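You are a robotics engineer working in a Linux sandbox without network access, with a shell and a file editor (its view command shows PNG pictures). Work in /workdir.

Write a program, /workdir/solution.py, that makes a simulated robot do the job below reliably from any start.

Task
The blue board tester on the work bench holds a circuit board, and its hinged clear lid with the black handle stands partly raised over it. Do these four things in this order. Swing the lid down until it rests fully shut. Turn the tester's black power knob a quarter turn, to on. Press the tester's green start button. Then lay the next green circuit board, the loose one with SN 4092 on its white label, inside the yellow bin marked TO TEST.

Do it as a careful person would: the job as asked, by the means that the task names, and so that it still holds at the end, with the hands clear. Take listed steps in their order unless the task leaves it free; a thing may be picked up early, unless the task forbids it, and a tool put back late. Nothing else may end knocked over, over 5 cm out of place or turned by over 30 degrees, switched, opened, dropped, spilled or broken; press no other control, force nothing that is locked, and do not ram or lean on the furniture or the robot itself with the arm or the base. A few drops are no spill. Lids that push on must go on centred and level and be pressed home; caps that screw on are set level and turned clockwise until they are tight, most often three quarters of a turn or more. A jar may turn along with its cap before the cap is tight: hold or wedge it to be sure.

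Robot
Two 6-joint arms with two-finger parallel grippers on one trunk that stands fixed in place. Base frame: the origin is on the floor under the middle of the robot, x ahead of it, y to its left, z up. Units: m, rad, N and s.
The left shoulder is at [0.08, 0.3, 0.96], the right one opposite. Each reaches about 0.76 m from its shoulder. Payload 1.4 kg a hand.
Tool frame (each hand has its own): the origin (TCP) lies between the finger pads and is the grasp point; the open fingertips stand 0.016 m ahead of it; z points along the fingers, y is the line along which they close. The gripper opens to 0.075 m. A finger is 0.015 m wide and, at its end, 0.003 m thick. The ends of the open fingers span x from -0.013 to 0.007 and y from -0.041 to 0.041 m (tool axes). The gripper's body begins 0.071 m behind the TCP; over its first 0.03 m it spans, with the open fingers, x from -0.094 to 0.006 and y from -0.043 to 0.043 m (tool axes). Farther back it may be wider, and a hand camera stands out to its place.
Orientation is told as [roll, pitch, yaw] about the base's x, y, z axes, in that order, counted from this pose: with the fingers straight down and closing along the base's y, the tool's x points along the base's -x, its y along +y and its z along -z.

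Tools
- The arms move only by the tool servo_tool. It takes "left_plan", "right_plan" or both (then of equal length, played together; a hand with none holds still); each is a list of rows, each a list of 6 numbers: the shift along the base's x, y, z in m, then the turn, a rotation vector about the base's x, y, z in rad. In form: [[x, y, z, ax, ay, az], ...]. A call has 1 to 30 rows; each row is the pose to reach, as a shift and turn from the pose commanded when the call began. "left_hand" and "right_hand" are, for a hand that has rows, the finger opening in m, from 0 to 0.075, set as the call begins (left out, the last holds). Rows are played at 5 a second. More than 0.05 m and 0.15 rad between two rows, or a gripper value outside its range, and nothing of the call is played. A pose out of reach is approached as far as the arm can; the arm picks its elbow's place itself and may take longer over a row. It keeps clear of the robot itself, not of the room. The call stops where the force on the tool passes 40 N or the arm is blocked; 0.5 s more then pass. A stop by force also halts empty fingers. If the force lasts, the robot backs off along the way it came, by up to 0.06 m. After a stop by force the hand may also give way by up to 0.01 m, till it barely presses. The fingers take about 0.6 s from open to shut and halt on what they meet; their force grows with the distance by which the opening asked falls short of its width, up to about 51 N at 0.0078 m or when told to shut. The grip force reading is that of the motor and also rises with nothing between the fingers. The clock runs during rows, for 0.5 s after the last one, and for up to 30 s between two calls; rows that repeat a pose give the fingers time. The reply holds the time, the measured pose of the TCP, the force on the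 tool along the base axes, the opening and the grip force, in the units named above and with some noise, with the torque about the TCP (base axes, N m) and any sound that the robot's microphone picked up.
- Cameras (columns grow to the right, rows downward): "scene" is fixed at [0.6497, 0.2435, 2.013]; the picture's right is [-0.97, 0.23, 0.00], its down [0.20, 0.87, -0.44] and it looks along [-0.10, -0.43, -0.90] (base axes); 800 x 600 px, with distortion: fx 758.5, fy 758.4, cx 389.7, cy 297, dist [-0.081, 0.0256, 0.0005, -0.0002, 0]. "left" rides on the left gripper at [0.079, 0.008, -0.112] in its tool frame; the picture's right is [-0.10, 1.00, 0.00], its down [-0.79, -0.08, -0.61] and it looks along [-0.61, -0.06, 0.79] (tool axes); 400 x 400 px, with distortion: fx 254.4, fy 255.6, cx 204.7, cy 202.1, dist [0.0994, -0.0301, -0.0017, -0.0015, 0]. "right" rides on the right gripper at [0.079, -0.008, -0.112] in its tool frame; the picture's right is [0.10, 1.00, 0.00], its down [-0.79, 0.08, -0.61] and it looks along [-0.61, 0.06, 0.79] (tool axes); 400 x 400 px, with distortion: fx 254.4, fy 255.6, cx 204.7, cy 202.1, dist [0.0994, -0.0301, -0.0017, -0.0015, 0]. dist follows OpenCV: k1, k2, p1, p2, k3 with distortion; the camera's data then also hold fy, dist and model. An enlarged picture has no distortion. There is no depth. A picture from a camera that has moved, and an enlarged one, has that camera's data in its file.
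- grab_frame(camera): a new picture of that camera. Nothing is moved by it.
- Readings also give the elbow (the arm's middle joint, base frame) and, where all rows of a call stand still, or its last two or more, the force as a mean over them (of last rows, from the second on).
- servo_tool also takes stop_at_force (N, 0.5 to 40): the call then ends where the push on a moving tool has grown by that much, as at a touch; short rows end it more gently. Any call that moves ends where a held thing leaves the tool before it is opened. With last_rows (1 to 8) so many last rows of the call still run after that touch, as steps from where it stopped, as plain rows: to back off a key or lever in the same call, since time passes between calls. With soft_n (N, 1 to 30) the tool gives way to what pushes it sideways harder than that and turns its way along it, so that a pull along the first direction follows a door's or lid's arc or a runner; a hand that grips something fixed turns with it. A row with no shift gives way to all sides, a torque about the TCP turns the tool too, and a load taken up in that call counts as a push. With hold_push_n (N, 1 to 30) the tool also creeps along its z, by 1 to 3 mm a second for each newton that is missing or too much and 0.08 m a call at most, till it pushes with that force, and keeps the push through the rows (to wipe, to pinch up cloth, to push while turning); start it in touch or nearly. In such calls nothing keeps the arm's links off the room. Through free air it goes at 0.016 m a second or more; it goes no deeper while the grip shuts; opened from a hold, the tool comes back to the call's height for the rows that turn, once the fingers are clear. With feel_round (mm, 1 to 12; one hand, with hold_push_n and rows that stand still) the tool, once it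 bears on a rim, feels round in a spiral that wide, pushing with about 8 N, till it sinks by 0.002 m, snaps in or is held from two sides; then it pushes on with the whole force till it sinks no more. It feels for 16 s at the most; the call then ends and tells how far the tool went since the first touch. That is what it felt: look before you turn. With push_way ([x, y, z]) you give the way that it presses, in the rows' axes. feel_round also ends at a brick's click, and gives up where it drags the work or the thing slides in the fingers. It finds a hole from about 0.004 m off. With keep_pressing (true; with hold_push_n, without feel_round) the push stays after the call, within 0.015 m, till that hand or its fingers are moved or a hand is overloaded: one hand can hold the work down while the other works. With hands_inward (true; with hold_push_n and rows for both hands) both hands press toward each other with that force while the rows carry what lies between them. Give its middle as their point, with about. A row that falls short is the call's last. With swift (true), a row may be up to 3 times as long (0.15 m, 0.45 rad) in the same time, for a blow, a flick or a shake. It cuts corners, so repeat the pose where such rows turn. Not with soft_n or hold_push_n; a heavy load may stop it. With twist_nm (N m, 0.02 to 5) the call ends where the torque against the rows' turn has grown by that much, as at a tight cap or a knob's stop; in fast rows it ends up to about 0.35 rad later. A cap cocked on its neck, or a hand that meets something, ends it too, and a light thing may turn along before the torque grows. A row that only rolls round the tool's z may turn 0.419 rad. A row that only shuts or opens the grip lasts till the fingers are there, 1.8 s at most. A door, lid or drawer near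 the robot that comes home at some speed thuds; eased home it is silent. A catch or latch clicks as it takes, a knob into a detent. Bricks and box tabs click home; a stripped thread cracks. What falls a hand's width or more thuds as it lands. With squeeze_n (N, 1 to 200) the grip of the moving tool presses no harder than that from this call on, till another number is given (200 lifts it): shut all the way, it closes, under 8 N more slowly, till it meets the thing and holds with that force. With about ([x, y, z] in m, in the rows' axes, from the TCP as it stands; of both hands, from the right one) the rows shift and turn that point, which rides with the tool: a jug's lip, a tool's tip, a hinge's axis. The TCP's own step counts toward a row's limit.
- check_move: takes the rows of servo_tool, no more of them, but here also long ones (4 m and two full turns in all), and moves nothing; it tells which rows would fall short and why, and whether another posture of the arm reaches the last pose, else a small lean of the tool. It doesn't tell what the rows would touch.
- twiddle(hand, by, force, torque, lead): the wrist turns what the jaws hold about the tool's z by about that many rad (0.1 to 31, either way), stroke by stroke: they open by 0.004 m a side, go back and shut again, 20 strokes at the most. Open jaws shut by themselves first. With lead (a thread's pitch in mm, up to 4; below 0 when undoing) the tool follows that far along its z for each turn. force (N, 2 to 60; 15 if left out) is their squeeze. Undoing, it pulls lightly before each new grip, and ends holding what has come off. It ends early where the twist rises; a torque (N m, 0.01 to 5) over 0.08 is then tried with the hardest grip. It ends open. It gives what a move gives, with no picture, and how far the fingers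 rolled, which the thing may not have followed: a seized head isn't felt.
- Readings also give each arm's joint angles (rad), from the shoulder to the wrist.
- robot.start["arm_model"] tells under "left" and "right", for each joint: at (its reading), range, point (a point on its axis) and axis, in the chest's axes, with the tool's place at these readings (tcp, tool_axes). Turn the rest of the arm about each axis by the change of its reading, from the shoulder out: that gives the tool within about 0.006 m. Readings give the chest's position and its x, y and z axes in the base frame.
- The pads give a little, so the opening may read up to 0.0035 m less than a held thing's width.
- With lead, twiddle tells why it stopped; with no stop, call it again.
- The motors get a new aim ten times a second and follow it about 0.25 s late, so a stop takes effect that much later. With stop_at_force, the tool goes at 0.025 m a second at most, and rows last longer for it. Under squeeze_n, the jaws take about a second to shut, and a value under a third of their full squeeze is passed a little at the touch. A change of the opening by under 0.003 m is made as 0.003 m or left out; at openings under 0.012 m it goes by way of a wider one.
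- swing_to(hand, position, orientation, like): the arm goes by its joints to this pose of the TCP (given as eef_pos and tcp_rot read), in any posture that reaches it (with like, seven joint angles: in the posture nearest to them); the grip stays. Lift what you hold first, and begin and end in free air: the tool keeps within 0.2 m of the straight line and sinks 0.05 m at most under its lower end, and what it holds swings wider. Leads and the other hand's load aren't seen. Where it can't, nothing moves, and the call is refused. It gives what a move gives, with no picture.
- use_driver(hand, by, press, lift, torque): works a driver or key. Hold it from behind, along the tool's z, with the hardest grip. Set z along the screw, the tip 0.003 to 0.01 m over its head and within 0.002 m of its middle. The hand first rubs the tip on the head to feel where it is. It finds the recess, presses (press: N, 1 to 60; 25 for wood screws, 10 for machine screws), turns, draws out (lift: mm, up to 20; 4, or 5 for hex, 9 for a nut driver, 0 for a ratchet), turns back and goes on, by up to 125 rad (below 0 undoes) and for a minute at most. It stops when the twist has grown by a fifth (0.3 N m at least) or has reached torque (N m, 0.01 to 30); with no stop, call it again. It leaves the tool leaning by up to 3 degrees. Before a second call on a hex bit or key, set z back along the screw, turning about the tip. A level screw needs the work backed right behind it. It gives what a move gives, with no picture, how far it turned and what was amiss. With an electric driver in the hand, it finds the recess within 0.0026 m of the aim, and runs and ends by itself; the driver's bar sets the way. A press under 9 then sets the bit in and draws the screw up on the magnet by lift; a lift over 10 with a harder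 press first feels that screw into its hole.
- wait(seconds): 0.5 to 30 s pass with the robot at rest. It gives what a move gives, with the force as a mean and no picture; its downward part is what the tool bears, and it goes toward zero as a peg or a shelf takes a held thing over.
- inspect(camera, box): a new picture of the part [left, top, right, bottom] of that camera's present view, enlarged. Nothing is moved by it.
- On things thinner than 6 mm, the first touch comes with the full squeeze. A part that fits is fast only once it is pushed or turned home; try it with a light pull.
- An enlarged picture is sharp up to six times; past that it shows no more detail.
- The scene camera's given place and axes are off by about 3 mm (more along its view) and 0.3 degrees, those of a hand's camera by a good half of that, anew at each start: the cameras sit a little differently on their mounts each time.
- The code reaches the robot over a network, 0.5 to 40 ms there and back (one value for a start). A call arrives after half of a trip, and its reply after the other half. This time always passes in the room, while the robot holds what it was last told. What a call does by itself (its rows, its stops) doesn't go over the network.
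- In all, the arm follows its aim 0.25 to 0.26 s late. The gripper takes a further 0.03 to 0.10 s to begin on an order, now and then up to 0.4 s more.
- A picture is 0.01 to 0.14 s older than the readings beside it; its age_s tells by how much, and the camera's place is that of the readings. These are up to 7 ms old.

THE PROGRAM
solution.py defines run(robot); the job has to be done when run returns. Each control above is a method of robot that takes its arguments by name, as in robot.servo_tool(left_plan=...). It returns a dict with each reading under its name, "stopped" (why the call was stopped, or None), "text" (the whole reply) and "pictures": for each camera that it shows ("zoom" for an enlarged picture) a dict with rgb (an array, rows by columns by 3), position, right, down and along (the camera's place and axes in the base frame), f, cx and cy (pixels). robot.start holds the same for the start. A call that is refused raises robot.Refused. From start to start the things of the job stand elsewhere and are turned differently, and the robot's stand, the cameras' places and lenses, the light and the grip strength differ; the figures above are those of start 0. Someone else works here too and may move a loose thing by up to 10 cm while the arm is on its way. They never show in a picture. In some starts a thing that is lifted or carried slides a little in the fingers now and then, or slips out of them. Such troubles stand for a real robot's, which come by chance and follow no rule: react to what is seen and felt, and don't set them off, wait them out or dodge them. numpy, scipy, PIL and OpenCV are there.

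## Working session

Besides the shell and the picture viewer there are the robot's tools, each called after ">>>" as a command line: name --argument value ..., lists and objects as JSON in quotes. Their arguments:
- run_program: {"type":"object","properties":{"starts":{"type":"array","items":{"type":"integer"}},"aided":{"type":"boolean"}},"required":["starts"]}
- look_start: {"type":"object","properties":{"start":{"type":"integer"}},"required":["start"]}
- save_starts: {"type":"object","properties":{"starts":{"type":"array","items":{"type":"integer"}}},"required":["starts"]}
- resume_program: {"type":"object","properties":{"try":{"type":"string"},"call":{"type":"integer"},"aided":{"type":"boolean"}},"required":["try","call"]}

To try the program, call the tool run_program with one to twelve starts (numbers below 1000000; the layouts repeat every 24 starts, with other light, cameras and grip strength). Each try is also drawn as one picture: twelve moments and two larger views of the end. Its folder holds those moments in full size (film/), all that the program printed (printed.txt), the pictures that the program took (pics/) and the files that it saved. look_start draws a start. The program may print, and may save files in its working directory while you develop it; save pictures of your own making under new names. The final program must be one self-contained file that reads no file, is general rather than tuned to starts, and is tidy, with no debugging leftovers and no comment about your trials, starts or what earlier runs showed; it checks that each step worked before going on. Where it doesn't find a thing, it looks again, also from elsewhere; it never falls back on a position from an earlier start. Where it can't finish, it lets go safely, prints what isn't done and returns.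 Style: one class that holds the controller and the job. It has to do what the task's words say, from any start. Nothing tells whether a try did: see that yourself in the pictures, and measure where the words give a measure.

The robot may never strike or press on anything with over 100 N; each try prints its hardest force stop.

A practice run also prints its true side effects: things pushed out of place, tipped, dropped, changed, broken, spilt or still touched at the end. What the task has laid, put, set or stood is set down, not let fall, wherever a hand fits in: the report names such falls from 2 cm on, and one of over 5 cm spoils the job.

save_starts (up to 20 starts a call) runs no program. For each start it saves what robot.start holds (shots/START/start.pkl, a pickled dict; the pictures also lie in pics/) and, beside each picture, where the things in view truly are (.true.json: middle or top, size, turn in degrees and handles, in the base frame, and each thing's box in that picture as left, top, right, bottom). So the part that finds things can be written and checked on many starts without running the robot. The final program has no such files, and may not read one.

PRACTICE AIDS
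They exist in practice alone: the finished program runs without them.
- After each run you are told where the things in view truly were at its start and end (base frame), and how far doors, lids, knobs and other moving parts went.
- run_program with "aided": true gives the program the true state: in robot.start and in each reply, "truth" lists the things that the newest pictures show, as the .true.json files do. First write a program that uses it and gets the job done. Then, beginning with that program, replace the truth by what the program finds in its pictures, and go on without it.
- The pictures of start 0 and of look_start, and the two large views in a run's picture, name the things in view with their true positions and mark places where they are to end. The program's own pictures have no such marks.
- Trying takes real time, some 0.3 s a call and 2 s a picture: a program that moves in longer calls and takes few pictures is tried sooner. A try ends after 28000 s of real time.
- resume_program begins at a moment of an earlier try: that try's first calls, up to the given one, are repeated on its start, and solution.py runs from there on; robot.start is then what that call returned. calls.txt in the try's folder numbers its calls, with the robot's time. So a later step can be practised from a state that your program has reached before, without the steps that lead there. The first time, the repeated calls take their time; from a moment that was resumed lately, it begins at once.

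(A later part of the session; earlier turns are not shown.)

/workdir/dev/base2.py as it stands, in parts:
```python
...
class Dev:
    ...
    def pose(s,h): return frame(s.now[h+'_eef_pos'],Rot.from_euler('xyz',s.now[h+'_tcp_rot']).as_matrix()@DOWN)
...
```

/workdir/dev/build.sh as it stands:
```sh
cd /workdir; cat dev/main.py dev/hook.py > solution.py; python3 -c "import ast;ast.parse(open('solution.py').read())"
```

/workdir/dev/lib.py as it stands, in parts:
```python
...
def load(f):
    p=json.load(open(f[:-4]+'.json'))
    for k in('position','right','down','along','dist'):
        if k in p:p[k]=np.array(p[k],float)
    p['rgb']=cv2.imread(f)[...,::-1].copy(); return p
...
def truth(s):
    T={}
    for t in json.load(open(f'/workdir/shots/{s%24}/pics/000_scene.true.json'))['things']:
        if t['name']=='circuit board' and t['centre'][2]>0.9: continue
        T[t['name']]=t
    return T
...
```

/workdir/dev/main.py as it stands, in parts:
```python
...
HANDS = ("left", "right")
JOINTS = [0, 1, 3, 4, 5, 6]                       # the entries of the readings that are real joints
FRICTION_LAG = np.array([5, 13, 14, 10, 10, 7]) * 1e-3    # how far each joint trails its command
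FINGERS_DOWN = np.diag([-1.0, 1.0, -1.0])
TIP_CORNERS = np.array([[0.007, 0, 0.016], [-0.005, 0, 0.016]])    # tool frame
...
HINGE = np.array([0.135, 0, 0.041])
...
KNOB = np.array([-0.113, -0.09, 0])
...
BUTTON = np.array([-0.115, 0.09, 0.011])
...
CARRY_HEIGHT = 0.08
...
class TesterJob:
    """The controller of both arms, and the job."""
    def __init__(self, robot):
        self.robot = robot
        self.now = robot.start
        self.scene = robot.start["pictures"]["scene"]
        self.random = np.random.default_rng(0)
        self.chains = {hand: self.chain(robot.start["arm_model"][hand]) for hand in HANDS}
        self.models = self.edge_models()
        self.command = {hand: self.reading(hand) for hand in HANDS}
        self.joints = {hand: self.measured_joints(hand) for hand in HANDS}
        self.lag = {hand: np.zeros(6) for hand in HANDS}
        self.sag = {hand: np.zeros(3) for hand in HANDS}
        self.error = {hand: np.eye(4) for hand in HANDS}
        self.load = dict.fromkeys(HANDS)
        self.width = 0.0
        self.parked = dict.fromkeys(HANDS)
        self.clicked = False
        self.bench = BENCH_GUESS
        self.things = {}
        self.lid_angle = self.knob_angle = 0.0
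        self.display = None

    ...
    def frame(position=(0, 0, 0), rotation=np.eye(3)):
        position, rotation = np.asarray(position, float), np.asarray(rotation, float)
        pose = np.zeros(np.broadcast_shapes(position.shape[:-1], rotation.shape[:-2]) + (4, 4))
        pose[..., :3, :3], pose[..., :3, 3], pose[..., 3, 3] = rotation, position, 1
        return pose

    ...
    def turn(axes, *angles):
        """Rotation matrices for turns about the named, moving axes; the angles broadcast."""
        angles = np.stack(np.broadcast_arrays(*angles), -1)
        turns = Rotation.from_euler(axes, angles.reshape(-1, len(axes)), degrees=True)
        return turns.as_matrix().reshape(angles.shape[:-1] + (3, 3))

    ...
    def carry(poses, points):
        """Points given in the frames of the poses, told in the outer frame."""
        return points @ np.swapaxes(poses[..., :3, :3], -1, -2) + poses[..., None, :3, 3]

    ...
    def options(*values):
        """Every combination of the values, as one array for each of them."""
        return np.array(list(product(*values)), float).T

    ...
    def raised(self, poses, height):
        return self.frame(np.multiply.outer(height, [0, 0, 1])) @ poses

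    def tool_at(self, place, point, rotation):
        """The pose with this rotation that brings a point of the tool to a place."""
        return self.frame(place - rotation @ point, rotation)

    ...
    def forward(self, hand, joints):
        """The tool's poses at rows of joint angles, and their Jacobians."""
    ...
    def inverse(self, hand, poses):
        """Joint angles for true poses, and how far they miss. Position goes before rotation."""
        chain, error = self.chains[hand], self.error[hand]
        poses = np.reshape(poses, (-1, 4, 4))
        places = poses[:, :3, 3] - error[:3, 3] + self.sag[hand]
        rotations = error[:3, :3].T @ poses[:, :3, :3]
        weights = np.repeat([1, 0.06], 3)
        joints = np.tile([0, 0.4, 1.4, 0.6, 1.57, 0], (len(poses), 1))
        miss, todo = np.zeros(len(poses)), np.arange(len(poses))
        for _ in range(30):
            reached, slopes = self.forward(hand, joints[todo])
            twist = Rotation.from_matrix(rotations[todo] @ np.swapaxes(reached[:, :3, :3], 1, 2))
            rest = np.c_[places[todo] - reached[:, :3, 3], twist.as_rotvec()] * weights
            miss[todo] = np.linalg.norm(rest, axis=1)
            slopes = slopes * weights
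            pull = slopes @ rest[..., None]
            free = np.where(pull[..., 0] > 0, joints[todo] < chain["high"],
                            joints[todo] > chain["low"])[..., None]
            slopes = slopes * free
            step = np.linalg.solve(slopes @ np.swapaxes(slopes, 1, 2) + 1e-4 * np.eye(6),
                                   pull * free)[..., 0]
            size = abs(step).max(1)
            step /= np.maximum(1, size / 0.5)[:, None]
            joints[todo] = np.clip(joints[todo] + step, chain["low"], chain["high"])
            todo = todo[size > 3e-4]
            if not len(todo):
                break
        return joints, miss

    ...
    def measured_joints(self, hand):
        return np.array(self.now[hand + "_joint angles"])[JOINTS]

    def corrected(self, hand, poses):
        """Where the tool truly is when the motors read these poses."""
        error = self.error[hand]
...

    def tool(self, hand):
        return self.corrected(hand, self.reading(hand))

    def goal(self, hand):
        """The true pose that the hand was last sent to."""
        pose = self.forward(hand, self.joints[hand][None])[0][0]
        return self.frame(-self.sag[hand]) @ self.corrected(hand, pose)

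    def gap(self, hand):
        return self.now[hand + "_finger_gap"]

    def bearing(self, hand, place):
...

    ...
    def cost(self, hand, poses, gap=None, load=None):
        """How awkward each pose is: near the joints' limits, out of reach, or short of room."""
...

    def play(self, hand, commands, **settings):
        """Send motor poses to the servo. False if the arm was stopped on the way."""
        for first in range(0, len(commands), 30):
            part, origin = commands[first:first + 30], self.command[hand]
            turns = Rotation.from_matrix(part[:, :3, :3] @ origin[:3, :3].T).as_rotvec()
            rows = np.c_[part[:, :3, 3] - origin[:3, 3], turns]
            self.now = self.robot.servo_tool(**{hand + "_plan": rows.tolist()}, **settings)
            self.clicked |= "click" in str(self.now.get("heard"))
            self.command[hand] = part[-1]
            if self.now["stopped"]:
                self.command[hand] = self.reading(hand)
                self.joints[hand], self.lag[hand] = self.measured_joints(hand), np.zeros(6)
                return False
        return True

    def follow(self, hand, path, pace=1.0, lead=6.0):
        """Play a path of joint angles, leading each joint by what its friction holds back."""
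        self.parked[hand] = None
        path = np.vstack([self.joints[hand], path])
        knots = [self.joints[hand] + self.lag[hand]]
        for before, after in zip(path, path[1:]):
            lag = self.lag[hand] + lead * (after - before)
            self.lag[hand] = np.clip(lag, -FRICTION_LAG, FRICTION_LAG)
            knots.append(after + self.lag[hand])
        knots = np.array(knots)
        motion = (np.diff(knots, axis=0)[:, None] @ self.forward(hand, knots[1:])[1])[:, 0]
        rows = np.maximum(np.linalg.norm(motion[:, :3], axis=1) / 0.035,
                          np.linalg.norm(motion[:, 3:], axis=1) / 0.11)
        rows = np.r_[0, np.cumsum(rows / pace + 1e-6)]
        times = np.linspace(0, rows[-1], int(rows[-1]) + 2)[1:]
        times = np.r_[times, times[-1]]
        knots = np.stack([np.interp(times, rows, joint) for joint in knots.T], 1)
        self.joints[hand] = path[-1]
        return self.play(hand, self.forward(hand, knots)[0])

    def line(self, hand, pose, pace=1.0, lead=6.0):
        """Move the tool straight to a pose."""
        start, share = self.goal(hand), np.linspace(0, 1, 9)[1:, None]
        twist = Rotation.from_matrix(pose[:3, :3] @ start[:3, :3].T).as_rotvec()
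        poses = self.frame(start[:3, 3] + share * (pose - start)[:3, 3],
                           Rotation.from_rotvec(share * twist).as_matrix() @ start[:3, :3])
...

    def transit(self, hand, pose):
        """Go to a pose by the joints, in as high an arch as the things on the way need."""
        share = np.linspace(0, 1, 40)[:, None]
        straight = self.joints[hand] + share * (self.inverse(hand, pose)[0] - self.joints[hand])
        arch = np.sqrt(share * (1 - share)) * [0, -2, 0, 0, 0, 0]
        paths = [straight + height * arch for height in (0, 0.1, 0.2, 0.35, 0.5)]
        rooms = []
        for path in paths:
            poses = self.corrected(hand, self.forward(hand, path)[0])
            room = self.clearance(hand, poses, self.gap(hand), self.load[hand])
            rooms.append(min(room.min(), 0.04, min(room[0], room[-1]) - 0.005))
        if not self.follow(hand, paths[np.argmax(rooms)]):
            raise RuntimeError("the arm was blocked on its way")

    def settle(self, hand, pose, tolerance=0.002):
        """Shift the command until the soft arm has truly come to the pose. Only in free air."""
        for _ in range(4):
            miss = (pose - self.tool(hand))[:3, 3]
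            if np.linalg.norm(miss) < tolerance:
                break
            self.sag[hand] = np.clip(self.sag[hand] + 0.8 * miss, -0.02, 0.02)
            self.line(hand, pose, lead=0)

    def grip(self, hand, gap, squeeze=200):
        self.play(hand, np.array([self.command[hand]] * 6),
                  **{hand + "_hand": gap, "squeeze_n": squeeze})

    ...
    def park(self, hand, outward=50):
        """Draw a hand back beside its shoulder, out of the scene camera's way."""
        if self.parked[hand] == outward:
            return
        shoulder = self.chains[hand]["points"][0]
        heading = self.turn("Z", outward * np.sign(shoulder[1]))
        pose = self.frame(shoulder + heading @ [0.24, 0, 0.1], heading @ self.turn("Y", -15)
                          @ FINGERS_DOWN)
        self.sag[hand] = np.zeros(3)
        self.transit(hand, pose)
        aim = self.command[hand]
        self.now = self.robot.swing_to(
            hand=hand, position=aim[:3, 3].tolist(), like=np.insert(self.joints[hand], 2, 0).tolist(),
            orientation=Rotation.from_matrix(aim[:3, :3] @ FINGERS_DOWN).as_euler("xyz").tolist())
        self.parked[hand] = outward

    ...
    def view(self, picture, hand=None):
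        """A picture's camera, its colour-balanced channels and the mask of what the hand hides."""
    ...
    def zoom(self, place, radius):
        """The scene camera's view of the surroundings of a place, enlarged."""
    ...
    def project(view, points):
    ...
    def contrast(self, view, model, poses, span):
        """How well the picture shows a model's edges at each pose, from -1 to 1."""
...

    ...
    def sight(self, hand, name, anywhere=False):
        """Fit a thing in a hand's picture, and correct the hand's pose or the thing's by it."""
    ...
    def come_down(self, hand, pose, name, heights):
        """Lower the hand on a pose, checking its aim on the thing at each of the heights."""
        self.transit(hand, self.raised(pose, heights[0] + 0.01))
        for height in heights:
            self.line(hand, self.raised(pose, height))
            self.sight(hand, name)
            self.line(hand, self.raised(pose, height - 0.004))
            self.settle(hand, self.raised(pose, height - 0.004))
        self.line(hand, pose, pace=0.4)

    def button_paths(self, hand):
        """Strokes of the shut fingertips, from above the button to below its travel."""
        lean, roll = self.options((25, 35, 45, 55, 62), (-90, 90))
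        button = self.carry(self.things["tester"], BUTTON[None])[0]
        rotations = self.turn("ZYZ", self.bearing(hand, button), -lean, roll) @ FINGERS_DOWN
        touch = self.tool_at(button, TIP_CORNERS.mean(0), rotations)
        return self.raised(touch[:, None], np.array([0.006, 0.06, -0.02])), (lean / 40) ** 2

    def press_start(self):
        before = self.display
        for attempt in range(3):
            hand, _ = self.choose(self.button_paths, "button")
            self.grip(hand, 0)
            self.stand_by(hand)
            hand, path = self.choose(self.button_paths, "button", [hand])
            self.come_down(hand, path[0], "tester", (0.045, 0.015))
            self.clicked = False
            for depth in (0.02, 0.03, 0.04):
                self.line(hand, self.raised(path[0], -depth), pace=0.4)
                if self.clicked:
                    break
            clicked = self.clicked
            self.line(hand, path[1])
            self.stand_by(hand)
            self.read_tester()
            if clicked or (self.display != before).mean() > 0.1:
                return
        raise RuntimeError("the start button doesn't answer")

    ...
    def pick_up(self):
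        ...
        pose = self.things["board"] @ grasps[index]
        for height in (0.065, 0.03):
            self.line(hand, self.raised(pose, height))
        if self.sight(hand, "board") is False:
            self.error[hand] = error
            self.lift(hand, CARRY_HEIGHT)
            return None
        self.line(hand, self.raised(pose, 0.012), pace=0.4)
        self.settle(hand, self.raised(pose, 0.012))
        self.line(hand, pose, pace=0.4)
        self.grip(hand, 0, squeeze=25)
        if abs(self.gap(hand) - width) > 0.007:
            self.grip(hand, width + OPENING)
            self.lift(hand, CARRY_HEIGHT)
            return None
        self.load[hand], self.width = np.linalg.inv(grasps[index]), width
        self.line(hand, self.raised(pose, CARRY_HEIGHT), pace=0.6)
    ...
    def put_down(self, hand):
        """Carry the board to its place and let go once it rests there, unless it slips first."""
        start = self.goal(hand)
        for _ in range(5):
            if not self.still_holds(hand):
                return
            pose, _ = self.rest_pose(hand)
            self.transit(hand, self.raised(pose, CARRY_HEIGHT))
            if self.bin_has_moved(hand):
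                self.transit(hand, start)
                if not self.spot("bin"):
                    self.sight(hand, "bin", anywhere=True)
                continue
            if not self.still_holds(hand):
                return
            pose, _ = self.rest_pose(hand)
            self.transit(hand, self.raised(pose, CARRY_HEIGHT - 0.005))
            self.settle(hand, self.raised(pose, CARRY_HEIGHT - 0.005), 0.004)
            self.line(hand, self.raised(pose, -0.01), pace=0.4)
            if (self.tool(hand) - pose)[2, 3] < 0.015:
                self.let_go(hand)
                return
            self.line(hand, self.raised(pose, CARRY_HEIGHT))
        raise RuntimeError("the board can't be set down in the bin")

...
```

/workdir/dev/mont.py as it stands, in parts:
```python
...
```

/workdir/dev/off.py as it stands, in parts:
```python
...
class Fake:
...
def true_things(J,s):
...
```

View /workdir/dev/m.png

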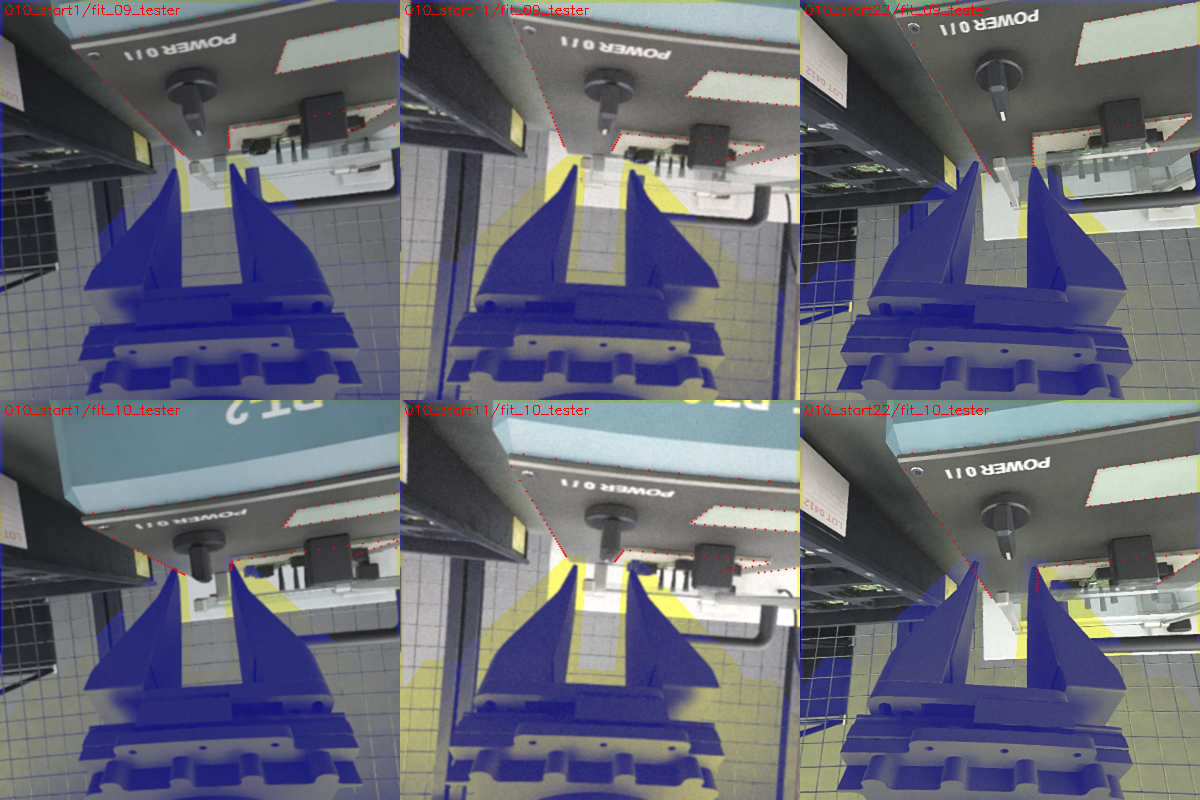

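```bash
cd /workdir; cp dev/main.py dev/main_010.py; python3 - <<'EOF'
import re
s=open('dev/main.py').read()
def sub(a,b,n=1):
    global s
    assert s.count(a)>=1,a
    if n==1: assert s.count(a)==1,(s.count(a),a)
    s=s.replace(a,b)
def between(a,b,new):
    global s
    i=s.index(a); j=s.index(b,i); s=s[:i]+new+s[j:]
sub('''FRICTION_LAG = np.array([5, 13, 14, 10, 10, 7]) * 1e-3    # how far each joint trails its command''',
    '''SLACK = np.array([5, 13, 14, 10, 8, 6]) * 1e-3    # how far friction lets each joint trail its command''')
sub('''        self.sag = {hand: np.zeros(3) for hand in HANDS}
''','''        self.slack = {hand: np.array([-SLACK, SLACK]) for hand in HANDS}
''')
sub("error[:3, 3] + self.sag[hand]","error[:3, 3]")
between('''        pose = self.forward(hand, self.joints[hand][None])[0][0]
        return self.frame(-self.sag''','''
    def gap(''','''        return self.corrected(hand, self.forward(hand, self.joints[hand][None])[0][0])

    def behind(self, hand):
        """How far each joint is short of its goal."""
        (goal,), (slopes,) = self.forward(hand, self.joints[hand][None])
        reading = self.reading(hand)
        twist = Rotation.from_matrix(goal[:3, :3] @ reading[:3, :3].T).as_rotvec()
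        return np.linalg.solve(slopes @ slopes.T + 1e-5 * np.eye(6),
                               slopes @ np.r_[(goal - reading)[:3, 3], twist])
''')
between('    def play(self','    def transit(self','''    def play(self, hand, commands, **settings):
        """Send motor poses to the servo. False if the arm was stopped on the way."""
        origin = self.command[hand]
        turns = Rotation.from_matrix(commands[:, :3, :3] @ origin[:3, :3].T).as_rotvec()
        rows = np.c_[commands[:, :3, 3] - origin[:3, 3], turns]
        self.now = self.robot.servo_tool(**{hand + "_plan": rows.tolist()}, **settings)
        self.clicked |= "click" in str(self.now.get("heard"))
        self.command[hand] = commands[-1]
        if self.now["stopped"]:
            self.command[hand] = self.reading(hand)
            self.joints[hand], self.lag[hand] = self.measured_joints(hand), np.zeros(6)
        return not self.now["stopped"]

    def follow(self, hand, path, pace=1.0):
        """Play a path of joint angles with soft starts and stops, leading each joint by its slack."""
        self.parked[hand] = None
        before, knots = self.joints[hand] - self.behind(hand), [self.joints[hand] + self.lag[hand]]
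        for after in np.atleast_2d(path):
            self.lag[hand] = np.clip(self.lag[hand] + 4 * (after - before), *self.slack[hand])
            knots.append(after + self.lag[hand])
            before = after
        self.joints[hand], knots = before, np.array(knots)
        motion = (np.diff(knots, axis=0)[:, None] @ self.forward(hand, knots[1:])[1])[:, 0]
        rows = np.maximum(np.linalg.norm(motion[:, :3], axis=1) / 0.035,
                          np.linalg.norm(motion[:, 3:], axis=1) / 0.11)
        rows = np.r_[0, np.cumsum(rows / pace + 1e-6)]
        ends = np.linspace(0, rows[-1], int(rows[-1] / 19) + 2)
        for first, last in zip(ends, ends[1:]):
            phases = np.linspace(0, np.pi / 2, int(1.35 * (last - first)) + 5)
            times = first + (last - first) * np.sin(np.r_[phases[1:], phases[-1]]) ** 2
            joints = np.stack([np.interp(times, rows, joint) for joint in knots.T], 1)
            if not self.play(hand, self.forward(hand, joints)[0]):
                return False
        return True

    def line(self, hand, pose, pace=1.0):
        """Move the tool straight to a pose."""
        start, share = self.goal(hand), np.linspace(0, 1, 9)[1:, None]
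        twist = Rotation.from_matrix(pose[:3, :3] @ start[:3, :3].T).as_rotvec()
        poses = self.frame(start[:3, 3] + share * (pose - start)[:3, 3],
                           Rotation.from_rotvec(share * twist).as_matrix() @ start[:3, :3])
        return self.follow(hand, self.inverse(hand, poses)[0], pace)

''')
between('    def settle(self','    def grip(self','''    def settle(self, hand, tolerance=0.002):
        """Learn the joints' slack from where they stopped, and close in on the goal. In free air."""
        for tries_left in (3, 2, 1, 0):
            slack = self.slack[hand] + (self.slack[hand] == self.lag[hand]) * self.behind(hand)
            self.slack[hand] = np.clip(slack, np.outer([-2.5, 0], SLACK), np.outer([0, 2.5], SLACK))
            miss = np.linalg.norm((self.goal(hand) - self.tool(hand))[:3, 3])
            if miss < tolerance or not tries_left:
                break
            self.follow(hand, self.joints[hand])

''')
sub('''        self.sag[hand] = np.zeros(3)
''','')
sub('''            self.line(hand, self.raised(pose, height))
            self.sight(hand, name)
            self.line(hand, self.raised(pose, height - 0.004))
            self.settle(hand, self.raised(pose, height - 0.004))
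        self.line(hand, pose, pace=0.4)
''','''            self.line(hand, self.raised(pose, height), pace=0.5)
            self.settle(hand, 0.006)
            self.sight(hand, name)
        self.line(hand, self.raised(pose, 0.01), pace=0.5)
        self.settle(hand)
        self.line(hand, pose, pace=0.4)
''')
sub("self.raised(pose, heights[0] + 0.01))","self.raised(pose, heights[0] + 0.015))")
sub("self.settle(hand, self.raised(pose, 0.012))","self.settle(hand)")
sub("self.settle(hand, self.raised(pose, CARRY_HEIGHT - 0.005), 0.004)","self.settle(hand, 0.004)")
# button
between('''        lean, roll = self.options((25, 35''','''
    def press_start''','''        lean, = self.options(range(20, 61, 5))
        button = self.carry(self.things["tester"], BUTTON[None])[0]
        heading = self.turn("Z", self.bearing(hand, button))
        touch = self.tool_at(button - heading @ [0.002, 0, 0], TIP_CORNERS[0],
                             heading @ self.turn("Y", -lean) @ FINGERS_DOWN)
        return self.raised(touch[:, None], np.array([0.005, 0.07, -0.02])), (lean / 40) ** 2
''')
open('dev/main.py','w').write(s)
EOF
cat > dev/p1.py <<'EOF'
from off import *
for s in (3,0,2,11,1,5,7,4):
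    J=TesterJob(Fake(s)); J.things=true_things(J,s); J.lid_angle=35; t0=time.time(); out=f'{s:2d} {J.things["tester"][1,3]:.2f}'
    for hand in HANDS: J.error[hand][2,3]=-.006
    for nm,f in(('lid',J.lid_paths),('knob',J.knob_paths),('btn',J.button_paths)):
        best=[]
        for h in HANDS:
            p,pen=f(h); c=J.cost(h,p).max(1)+pen; best.append((c.min(),h,c.argmin(),p[c.argmin()]))
        c,h,i,p=min(best,key=lambda b:b[0]); 
        o=dict(lid=J.options((95, 100, 105, 110), (70, 80, 90), (-35, 0, 35),(24,18,12)),knob=J.options((40, 47, 54), (-10, 5, 20, 35), (0, 10, 20, 27, 31, 35)),btn=J.options(range(20, 61, 5)))[nm][:,i]
        q=J.inverse(h,p)[0]
        out+=f' | {nm} {h[0]} {c:.1f} {o.astype(int)} elbow {q[:,2].min():.2f}'; J.lid_angle=0
    print(out,'%.1fs'%(time.time()-t0))
EOF
cd dev; python3 p1.py
```

```text
 3 -0.25 | lid r 0.8 [100  70   0  24] elbow 0.68 | knob r 3.8 [47 20 35] elbow 0.85 | btn r 3.1 [50] elbow 0.66 0.4s
 0 -0.20 | lid r 0.9 [100  70   0  24] elbow 0.59 | knob r 3.7 [54  5 31] elbow 0.65 | btn r 2.2 [55] elbow 0.84 0.4s
 2 -0.15 | lid r 1.3 [105  70   0  24] elbow 0.62 | knob r 4.1 [54  5 31] elbow 0.61 | btn r 3.7 [55] elbow 0.60 0.4s
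11 -0.10 | lid r 2.0 [110  70   0  24] elbow 0.50 | knob r 5.5 [54  5 35] elbow 0.67 | btn l 3.3 [60] elbow 0.52 0.4s
 1 0.15 | lid l 1.3 [105  70   0  24] elbow 0.62 | knob l 5.3 [54 35 35] elbow 0.39 | btn l 1.6 [50] elbow 0.84 0.4s
 5 0.15 | lid l 1.3 [105  70   0  24] elbow 0.61 | knob l 5.4 [54 35 35] elbow 0.37 | btn l 1.6 [50] elbow 0.83 0.5s
 7 -0.20 | lid r 0.9 [100  70   0  24] elbow 0.59 | knob r 3.7 [54  5 31] elbow 0.65 | btn r 2.0 [55] elbow 0.84 0.4s
 4 0.15 | lid l 1.3 [105  70   0  24] elbow 0.62 | knob l 5.3 [54 35 35] elbow 0.39 | btn l 1.6 [50] elbow 0.84 0.4s
```

```bash
cd /workdir; ls runs/010_start15/pics | tr '\n' ' '; echo; cat dev/lib.py; cat runs/010_start15/pics/*zoom.json | head -c 600; python3 dev/mont.py dev/m.png 3 400 runs/010_start{3,17,22}/fit_04_pointer.jpg runs/010_start{3,17,22}/fit_01_tester.jpg
```

```text
000_left.json 000_left.png 000_right.json 000_right.png 000_scene.json 000_scene.png 008_scene.json 008_scene.png 009_zoom.json 009_zoom.png 010_scene.json 010_scene.png 011_zoom.json 011_zoom.png 012_zoom.json 012_zoom.png 013_zoom.json 013_zoom.png 017_right.json 017_right.png 025_right.json 025_right.png 026_zoom.json 026_zoom.png 027_zoom.json 027_zoom.png 039_right.json 039_right.png 040_zoom.json 040_zoom.png 041_zoom.json 041_zoom.png 052_right.json 052_right.png 053_zoom.json 053_zoom.png 054_zoom.json 054_zoom.png 065_right.json 065_right.png 066_zoom.json 066_zoom.png 067_zoom.json 067_zoom.png 
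import json,pickle,numpy as np,cv2,glob,os
np.set_printoptions(precision=4,suppress=True,linewidth=170)
def load(f):
    p=json.load(open(f[:-4]+'.json'))
    for k in('position','right','down','along','dist'):
        if k in p:p[k]=np.array(p[k],float)
    p['rgb']=cv2.imread(f)[...,::-1].copy(); return p
def proj(p,X):
    d=np.asarray(X,float)-p['position']; z=d@p['along']; x=d@p['right']/z; y=d@p['down']/z
    if 'dist' in p:
        k1,k2,p1,p2,k3=p['dist']; r=x*x+y*y; g=1+k1*r+k2*r*r
        x,y=x*g+2*p1*x*y+p2*(r+2*x*x), y*g+p1*(r+2*y*y)+2*p2*x*y
    return np.stack([p['cx']+p['f']*x,p['cy']+p.get('fy',p['f'])*y],-1)
def truth(s):
    T={}
    for t in json.load(open(f'/workdir/shots/{s%24}/pics/000_scene.true.json'))['things']:
        if t['name']=='circuit board' and t['centre'][2]>0.9: continue
        T[t['name']]=t
    return T
def ortho(p,o,eu,ev,ur,vr,res,grid=None):
    u=np.arange(ur[0],ur[1],res); v=np.arange(vr[0],vr[1],res)
    X=np.array(o)+u[None,:,None]*np.array(eu)+v[:,None,None]*np.array(ev)
    m=proj(p,X).astype(np.float32)
    im=cv2.remap(p['rgb'][...,::-1].copy(),m[...,0],m[...,1],cv2.INTER_CUBIC)
    return draw_grid(im,ur,vr,res,grid) if grid else im
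def draw_grid(im,ur,vr,res,grid):
    ov=im.copy()
    for g in np.arange(np.ceil(ur[0]/grid),ur[1]/grid)*grid:
        x=int(round((g-ur[0])/res)); cv2.line(ov,(x,0),(x,im.shape[0]),(0,0,255),1); cv2.putText(im,'%d'%round(g*1e3),(x+1,10),0,.35,(255,0,255),1);cv2.putText(ov,'%d'%round(g*1e3),(x+1,10),0,.35,(255,0,255),1)
    for g in np.arange(np.ceil(vr[0]/grid),vr[1]/grid)*grid:
        y=int(round((g-vr[0])/res)); cv2.line(ov,(0,y),(im.shape[1],y),(0,0,255),1); cv2.putText(im,'%d'%round(g*1e3),(0,y-1),0,.35,(255,0,255),1);cv2.putText(ov,'%d'%round(g*1e3),(0,y-1),0,.35,(255,0,255),1)
    return cv2.addWeighted(im,.7,ov,.3,0)
{"position": [0.5339, 0.0158, 2.0644], "right": [-0.9987, -0.0511, 0.0], "down": [-0.0501, 0.98, -0.1924], "along": [0.0098, -0.1921, -0.9813], "f": 1642.5, "cx": 706.9, "cy": 380.3, "age_s": 0.015}{"position": [0.5339, 0.0158, 2.0644], "right": [-0.9987, -0.0511, 0.0], "down": [-0.0501, 0.98, -0.1924], "along": [0.0098, -0.1921, -0.9813], "f": 2467.2, "cx": 352.9, "cy": 539.7, "age_s": 0.044}{"position": [0.5339, 0.0158, 2.0644], "right": [-0.9987, -0.0511, 0.0], "down": [-0.0501, 0.98, -0.1924], "along": [0.0098, -0.1921, -0.9813], "f": 1648.6, "cx": 707.9, "cy": 379.5, "age_s": 0.019}{"posi
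```

View /workdir/dev/m.png

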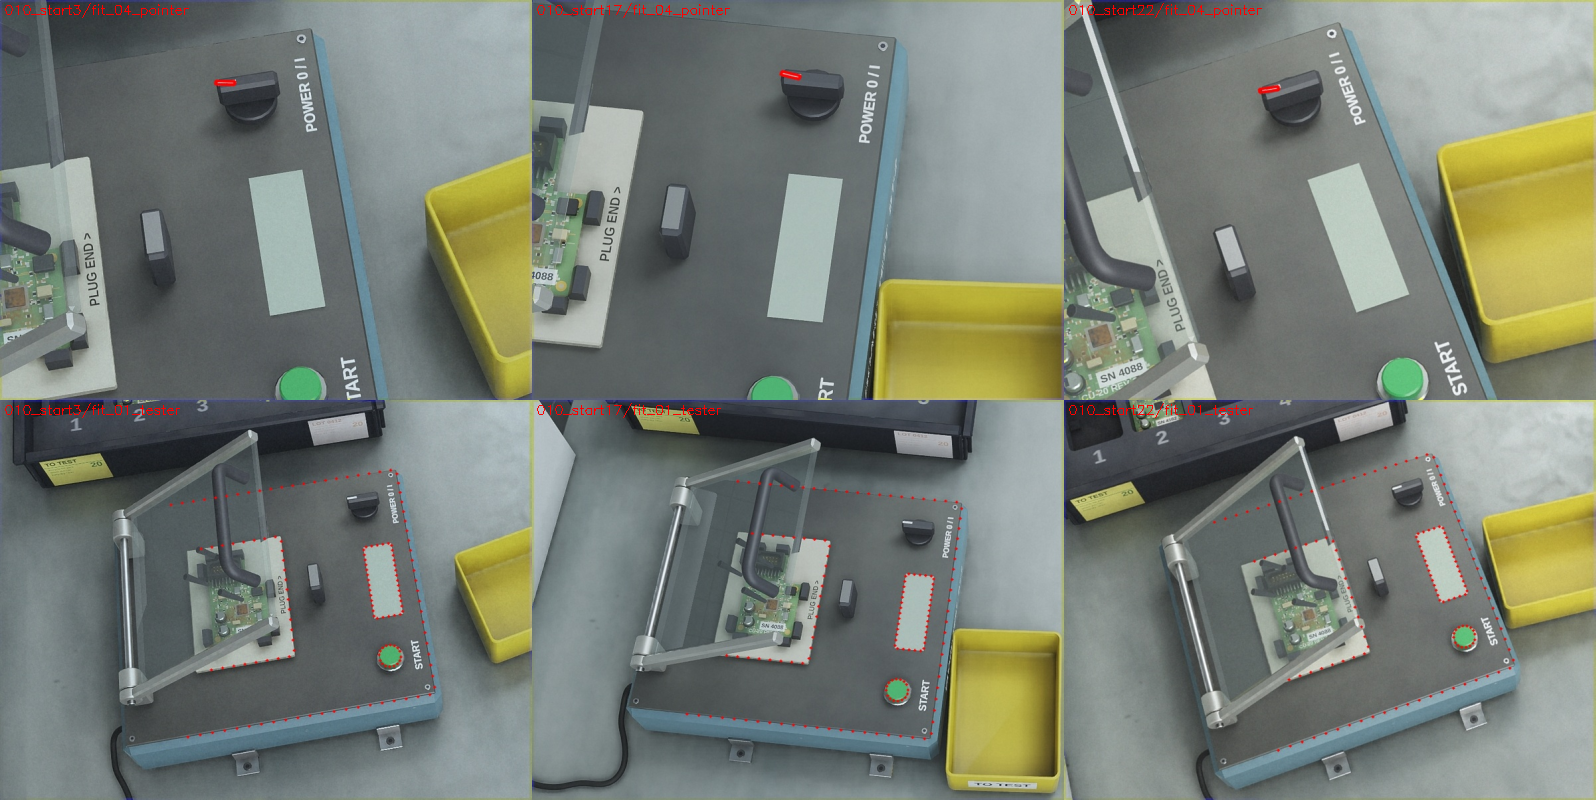

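```bash
cd /workdir/dev; cat > v4.py <<'EOF'
from off import *
import glob
for s in (1,3,11,15,17,22):
    d=f'../runs/010_start{s}'; J=TesterJob(Fake(s)); J.things=pickle.load(open(d+'/fit_05.pkl','rb'))['things']; T=J.things['tester']
    zs=[load(f) for f in sorted(glob.glob(d+'/pics/*zoom.png'))]; out=[]
    for z in zs:
        v=J.view(z); dist=np.linalg.norm(T[:3,3]-z['position'])
        if abs(400/z['f']*dist-.11)>.012 or np.linalg.norm(J.project(v,J.carry(T,KNOB[None]*[1,.3,1])[0])-400)>150: continue
        ang=np.arange(-14.,105,2); sh=J.options(np.arange(-.003,.0031,.00075),np.arange(-.003,.0031,.00075),[0]).T
        t0=time.time(); poses=T@J.frame(KNOB+sh[:,None],J.turn('Z',-ang))
        sc=sum(J.contrast(v,J.models['pointer'],poses,sp) for sp in (.0003,.0006,.001)); i,j=np.unravel_index(sc.argmax(),sc.shape)
        out.append(f'{ang[j]:.0f} {sh[i,:2]*1e3} {sc.max():.1f}')
    k=J.carry(T,KNOB[None])[0]-z['position']; print(s,'view',(k[:2]/-k[2]).round(2).tolist(),'%.1fs'%(time.time()-t0),' | '.join(out[:4]))
    out=[]
    for f in sorted(glob.glob(d+'/fit_*.pkl')):
        F=pickle.load(open(f,'rb'))
        if F['name']!='tester' or not F['view']['hand']: continue
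        v=F['view']; p=dict(rgb=v['rgb'],position=v['camera'][:3,3],right=v['camera'][:3,0],down=v['camera'][:3,1],along=v['camera'][:3,2],f=v['focal'][0],fy=v['focal'][1],cx=v['centre'][0],cy=v['centre'][1],dist=v['lens'])
        if v['camera'][0,3]>.45: continue
        w=J.view(p); w['mask']=v['mask']; ang=np.arange(-4,100,.5)
        poses=F['pose']@J.frame(HINGE,J.turn('Y',ang)); sc=sum(J.contrast(w,J.models['lid'],poses,sp) for sp in (.002,.004)); out.append(f'{ang[sc.argmax()]} ({sc.max():.2f}; 0:{sc[8]:.2f} 4:{sc[16]:.2f})')
    print('   lid',' '.join(out[:4]))
EOF
python3 v4.py
```

```text
Traceback (most recent call last):
  File "/workdir/dev/v4.py", line 13, in <module>
    k=J.carry(T,KNOB[None])[0]-z['position']; print(s,'view',(k[:2]/-k[2]).round(2).tolist(),'%.1fs'%(time.time()-t0),' | '.join(out[:4]))
                                                                                                                  ^^
NameError: name 't0' is not defined
```

```bash
cd /workdir/dev; sed -i "s/if abs(400\/z\['f'\]\*dist-.11)>.012 or .*: continue/if abs(z['rgb'].shape[0]\/2\/z['f']*dist-.11)>.02 or np.linalg.norm(J.project(v,J.carry(T,KNOB[None]*[1,.3,1])[0])-[z['rgb'].shape[1]\/2,z['rgb'].shape[0]\/2])>150: continue/" v4.py; python3 v4.py
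```

```text
1 view [0.15, -0.13] 0.3s -2 [-0.8 -0.8] 3.0 | -2 [-0.8 -0.8] 3.0 | 88 [-0.0  0.7] 3.0 | 88 [-0.0  0.7] 3.0
   lid 7.0 (0.65; 0:-0.19 4:-0.52) -0.5 (0.74; 0:0.68 4:-0.30) -0.5 (0.93; 0:0.92 4:-0.43) -0.5 (0.86; 0:0.85 4:-0.27)
3 view [0.02, -0.6] 0.4s 0 [-1.5 -2.3] 2.9 | -2 [-1.5 -3.0] 2.9 | 90 [-0.0 -1.5] 3.0 | 90 [-0.0 -1.5] 3.0
   lid 33.5 (0.92; 0:-0.18 4:0.03) 0.0 (0.43; 0:0.43 4:-0.33) 0.0 (0.45; 0:0.45 4:-0.52) 0.0 (0.53; 0:0.53 4:-0.50)
11 view [-0.16, 0.02] 0.2s 2 [-1.5  0.7] 3.0 | 2 [-1.5  0.7] 3.0 | 92 [-0.0  1.5] 3.0
   lid 33.5 (0.57; 0:-0.29 4:-0.64) -0.5 (0.22; 0:0.16 4:-0.12) 0.0 (0.46; 0:0.46 4:-0.37)
15 view [0.1, -0.32] 0.1s 0 [-0.8 -1.5] 3.0 | 0 [-0.8 -1.5] 3.0 | 0 [-0.8 -1.5] 3.0 | 0 [-0.8 -1.5] 3.0
   lid 32.5 (0.92; 0:-0.07 4:0.05) -1.0 (0.28; 0:0.16 4:-0.17) -0.5 (0.28; 0:0.26 4:-0.26) -0.5 (0.33; 0:0.21 4:-0.19)
17 view [0.13, -0.5] 0.2s 2 [-0.8 -1.5] 3.0 | 2 [-0.8 -1.5] 3.0 | 2 [-0.8 -1.5] 3.0 | 2 [-0.8 -1.5] 3.0
   lid 33.5 (0.91; 0:-0.09 4:0.01) -0.5 (0.42; 0:0.41 4:-0.28) 0.5 (0.17; 0:0.11 4:-0.36) 0.5 (0.24; 0:0.16 4:-0.45)
22 view [-0.08, -0.57] 0.3s 0 [-1.5 -2.3] 3.0 | 0 [-1.5 -2.3] 3.0 | 88 [-0.8 -1.5] 2.9 | 88 [-0.8 -1.5] 2.9
   lid 33.0 (0.91; 0:-0.03 4:-0.15) -0.5 (0.42; 0:0.42 4:-0.33) 0.5 (0.19; 0:0.15 4:-0.44) 0.5 (0.53; 0:0.51 4:-0.45)
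```

```bash
cd /workdir/dev; python3 -c "
from lib import *
T=truth(3)
for k in ('tester power switch','green start button','tester lid'): print(T[k])
"; cat > v5.py <<'EOF'
from off import *
ims=[]
for s,k in ((1,10),(22,10),(11,9),(17,10)):
    F=pickle.load(open(f'../runs/010_start{s}/fit_{k:02d}.pkl','rb')); v=F['view']; J=TesterJob(Fake(s)); T=F['pose']
    c=J.project(v,J.carry(T,KNOB[None]+[0,0,.012])[0]); K=8
    M=np.array([[K,0,240-K*c[0]],[0,K,240-K*c[1]]]); im=cv2.warpAffine(v['rgb'][...,::-1].copy(),M,(480,480),flags=cv2.INTER_CUBIC); im=np.clip(im*1.7,0,255).astype(np.uint8)
    a=np.linspace(0,6.283,40)
    def dots(P,col):
        for u in J.project(v,J.carry(T,KNOB+P)): cv2.circle(im,tuple((M@np.r_[u,1]).round().astype(int).tolist()),1,col,-1)
    dots(np.c_[.014*np.cos(a),.014*np.sin(a),0*a],(0,0,255)); dots(np.c_[.014*np.cos(a),.014*np.sin(a),0*a+.0065],(0,255,0))
    for h,col in ((.022,(255,0,0)),(.026,(0,255,255))): dots(np.c_[np.linspace(-.018,.018,15),np.zeros(15),np.full(15,h)],col); dots(np.c_[np.full(9,-.018),np.linspace(-.005,.005,9),np.full(9,h)],col)
    ims.append(im[::-1,::-1])
cv2.imwrite('m.png',np.hstack(ims))
EOF
python3 v5.py
```

```text
{'name': 'tester power switch', 'centre': [0.647, -0.34, 0.966], 'handles': [[0.647, -0.34, 0.973]], 'moves': 'turns', 'axis': [0.0, 0.0, -1.0], 'pivot': [0.647, -0.34, 0.955], 'now': 0.0, 'shut_open': [0.0, 90.0], 'box': [301, 231, 322, 249]}
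{'name': 'green start button', 'centre': [0.645, -0.16, 0.961], 'handles': [[0.645, -0.16, 0.966]], 'moves': 'slides', 'axis': [0.0, 0.0, -1.0], 'now': -0.0, 'shut_open': [0.0, 0.004], 'box': [321, 330, 336, 344]}
{'name': 'tester lid', 'centre': [0.812, -0.25, 1.056], 'handles': [[0.771, -0.25, 1.131]], 'moves': 'turns', 'axis': [0.0, 1.0, 0.0], 'pivot': [0.895, -0.25, 0.996], 'now': 35.0, 'shut_open': [0.0, 100.0], 'box': [152, 192, 257, 370]}
```

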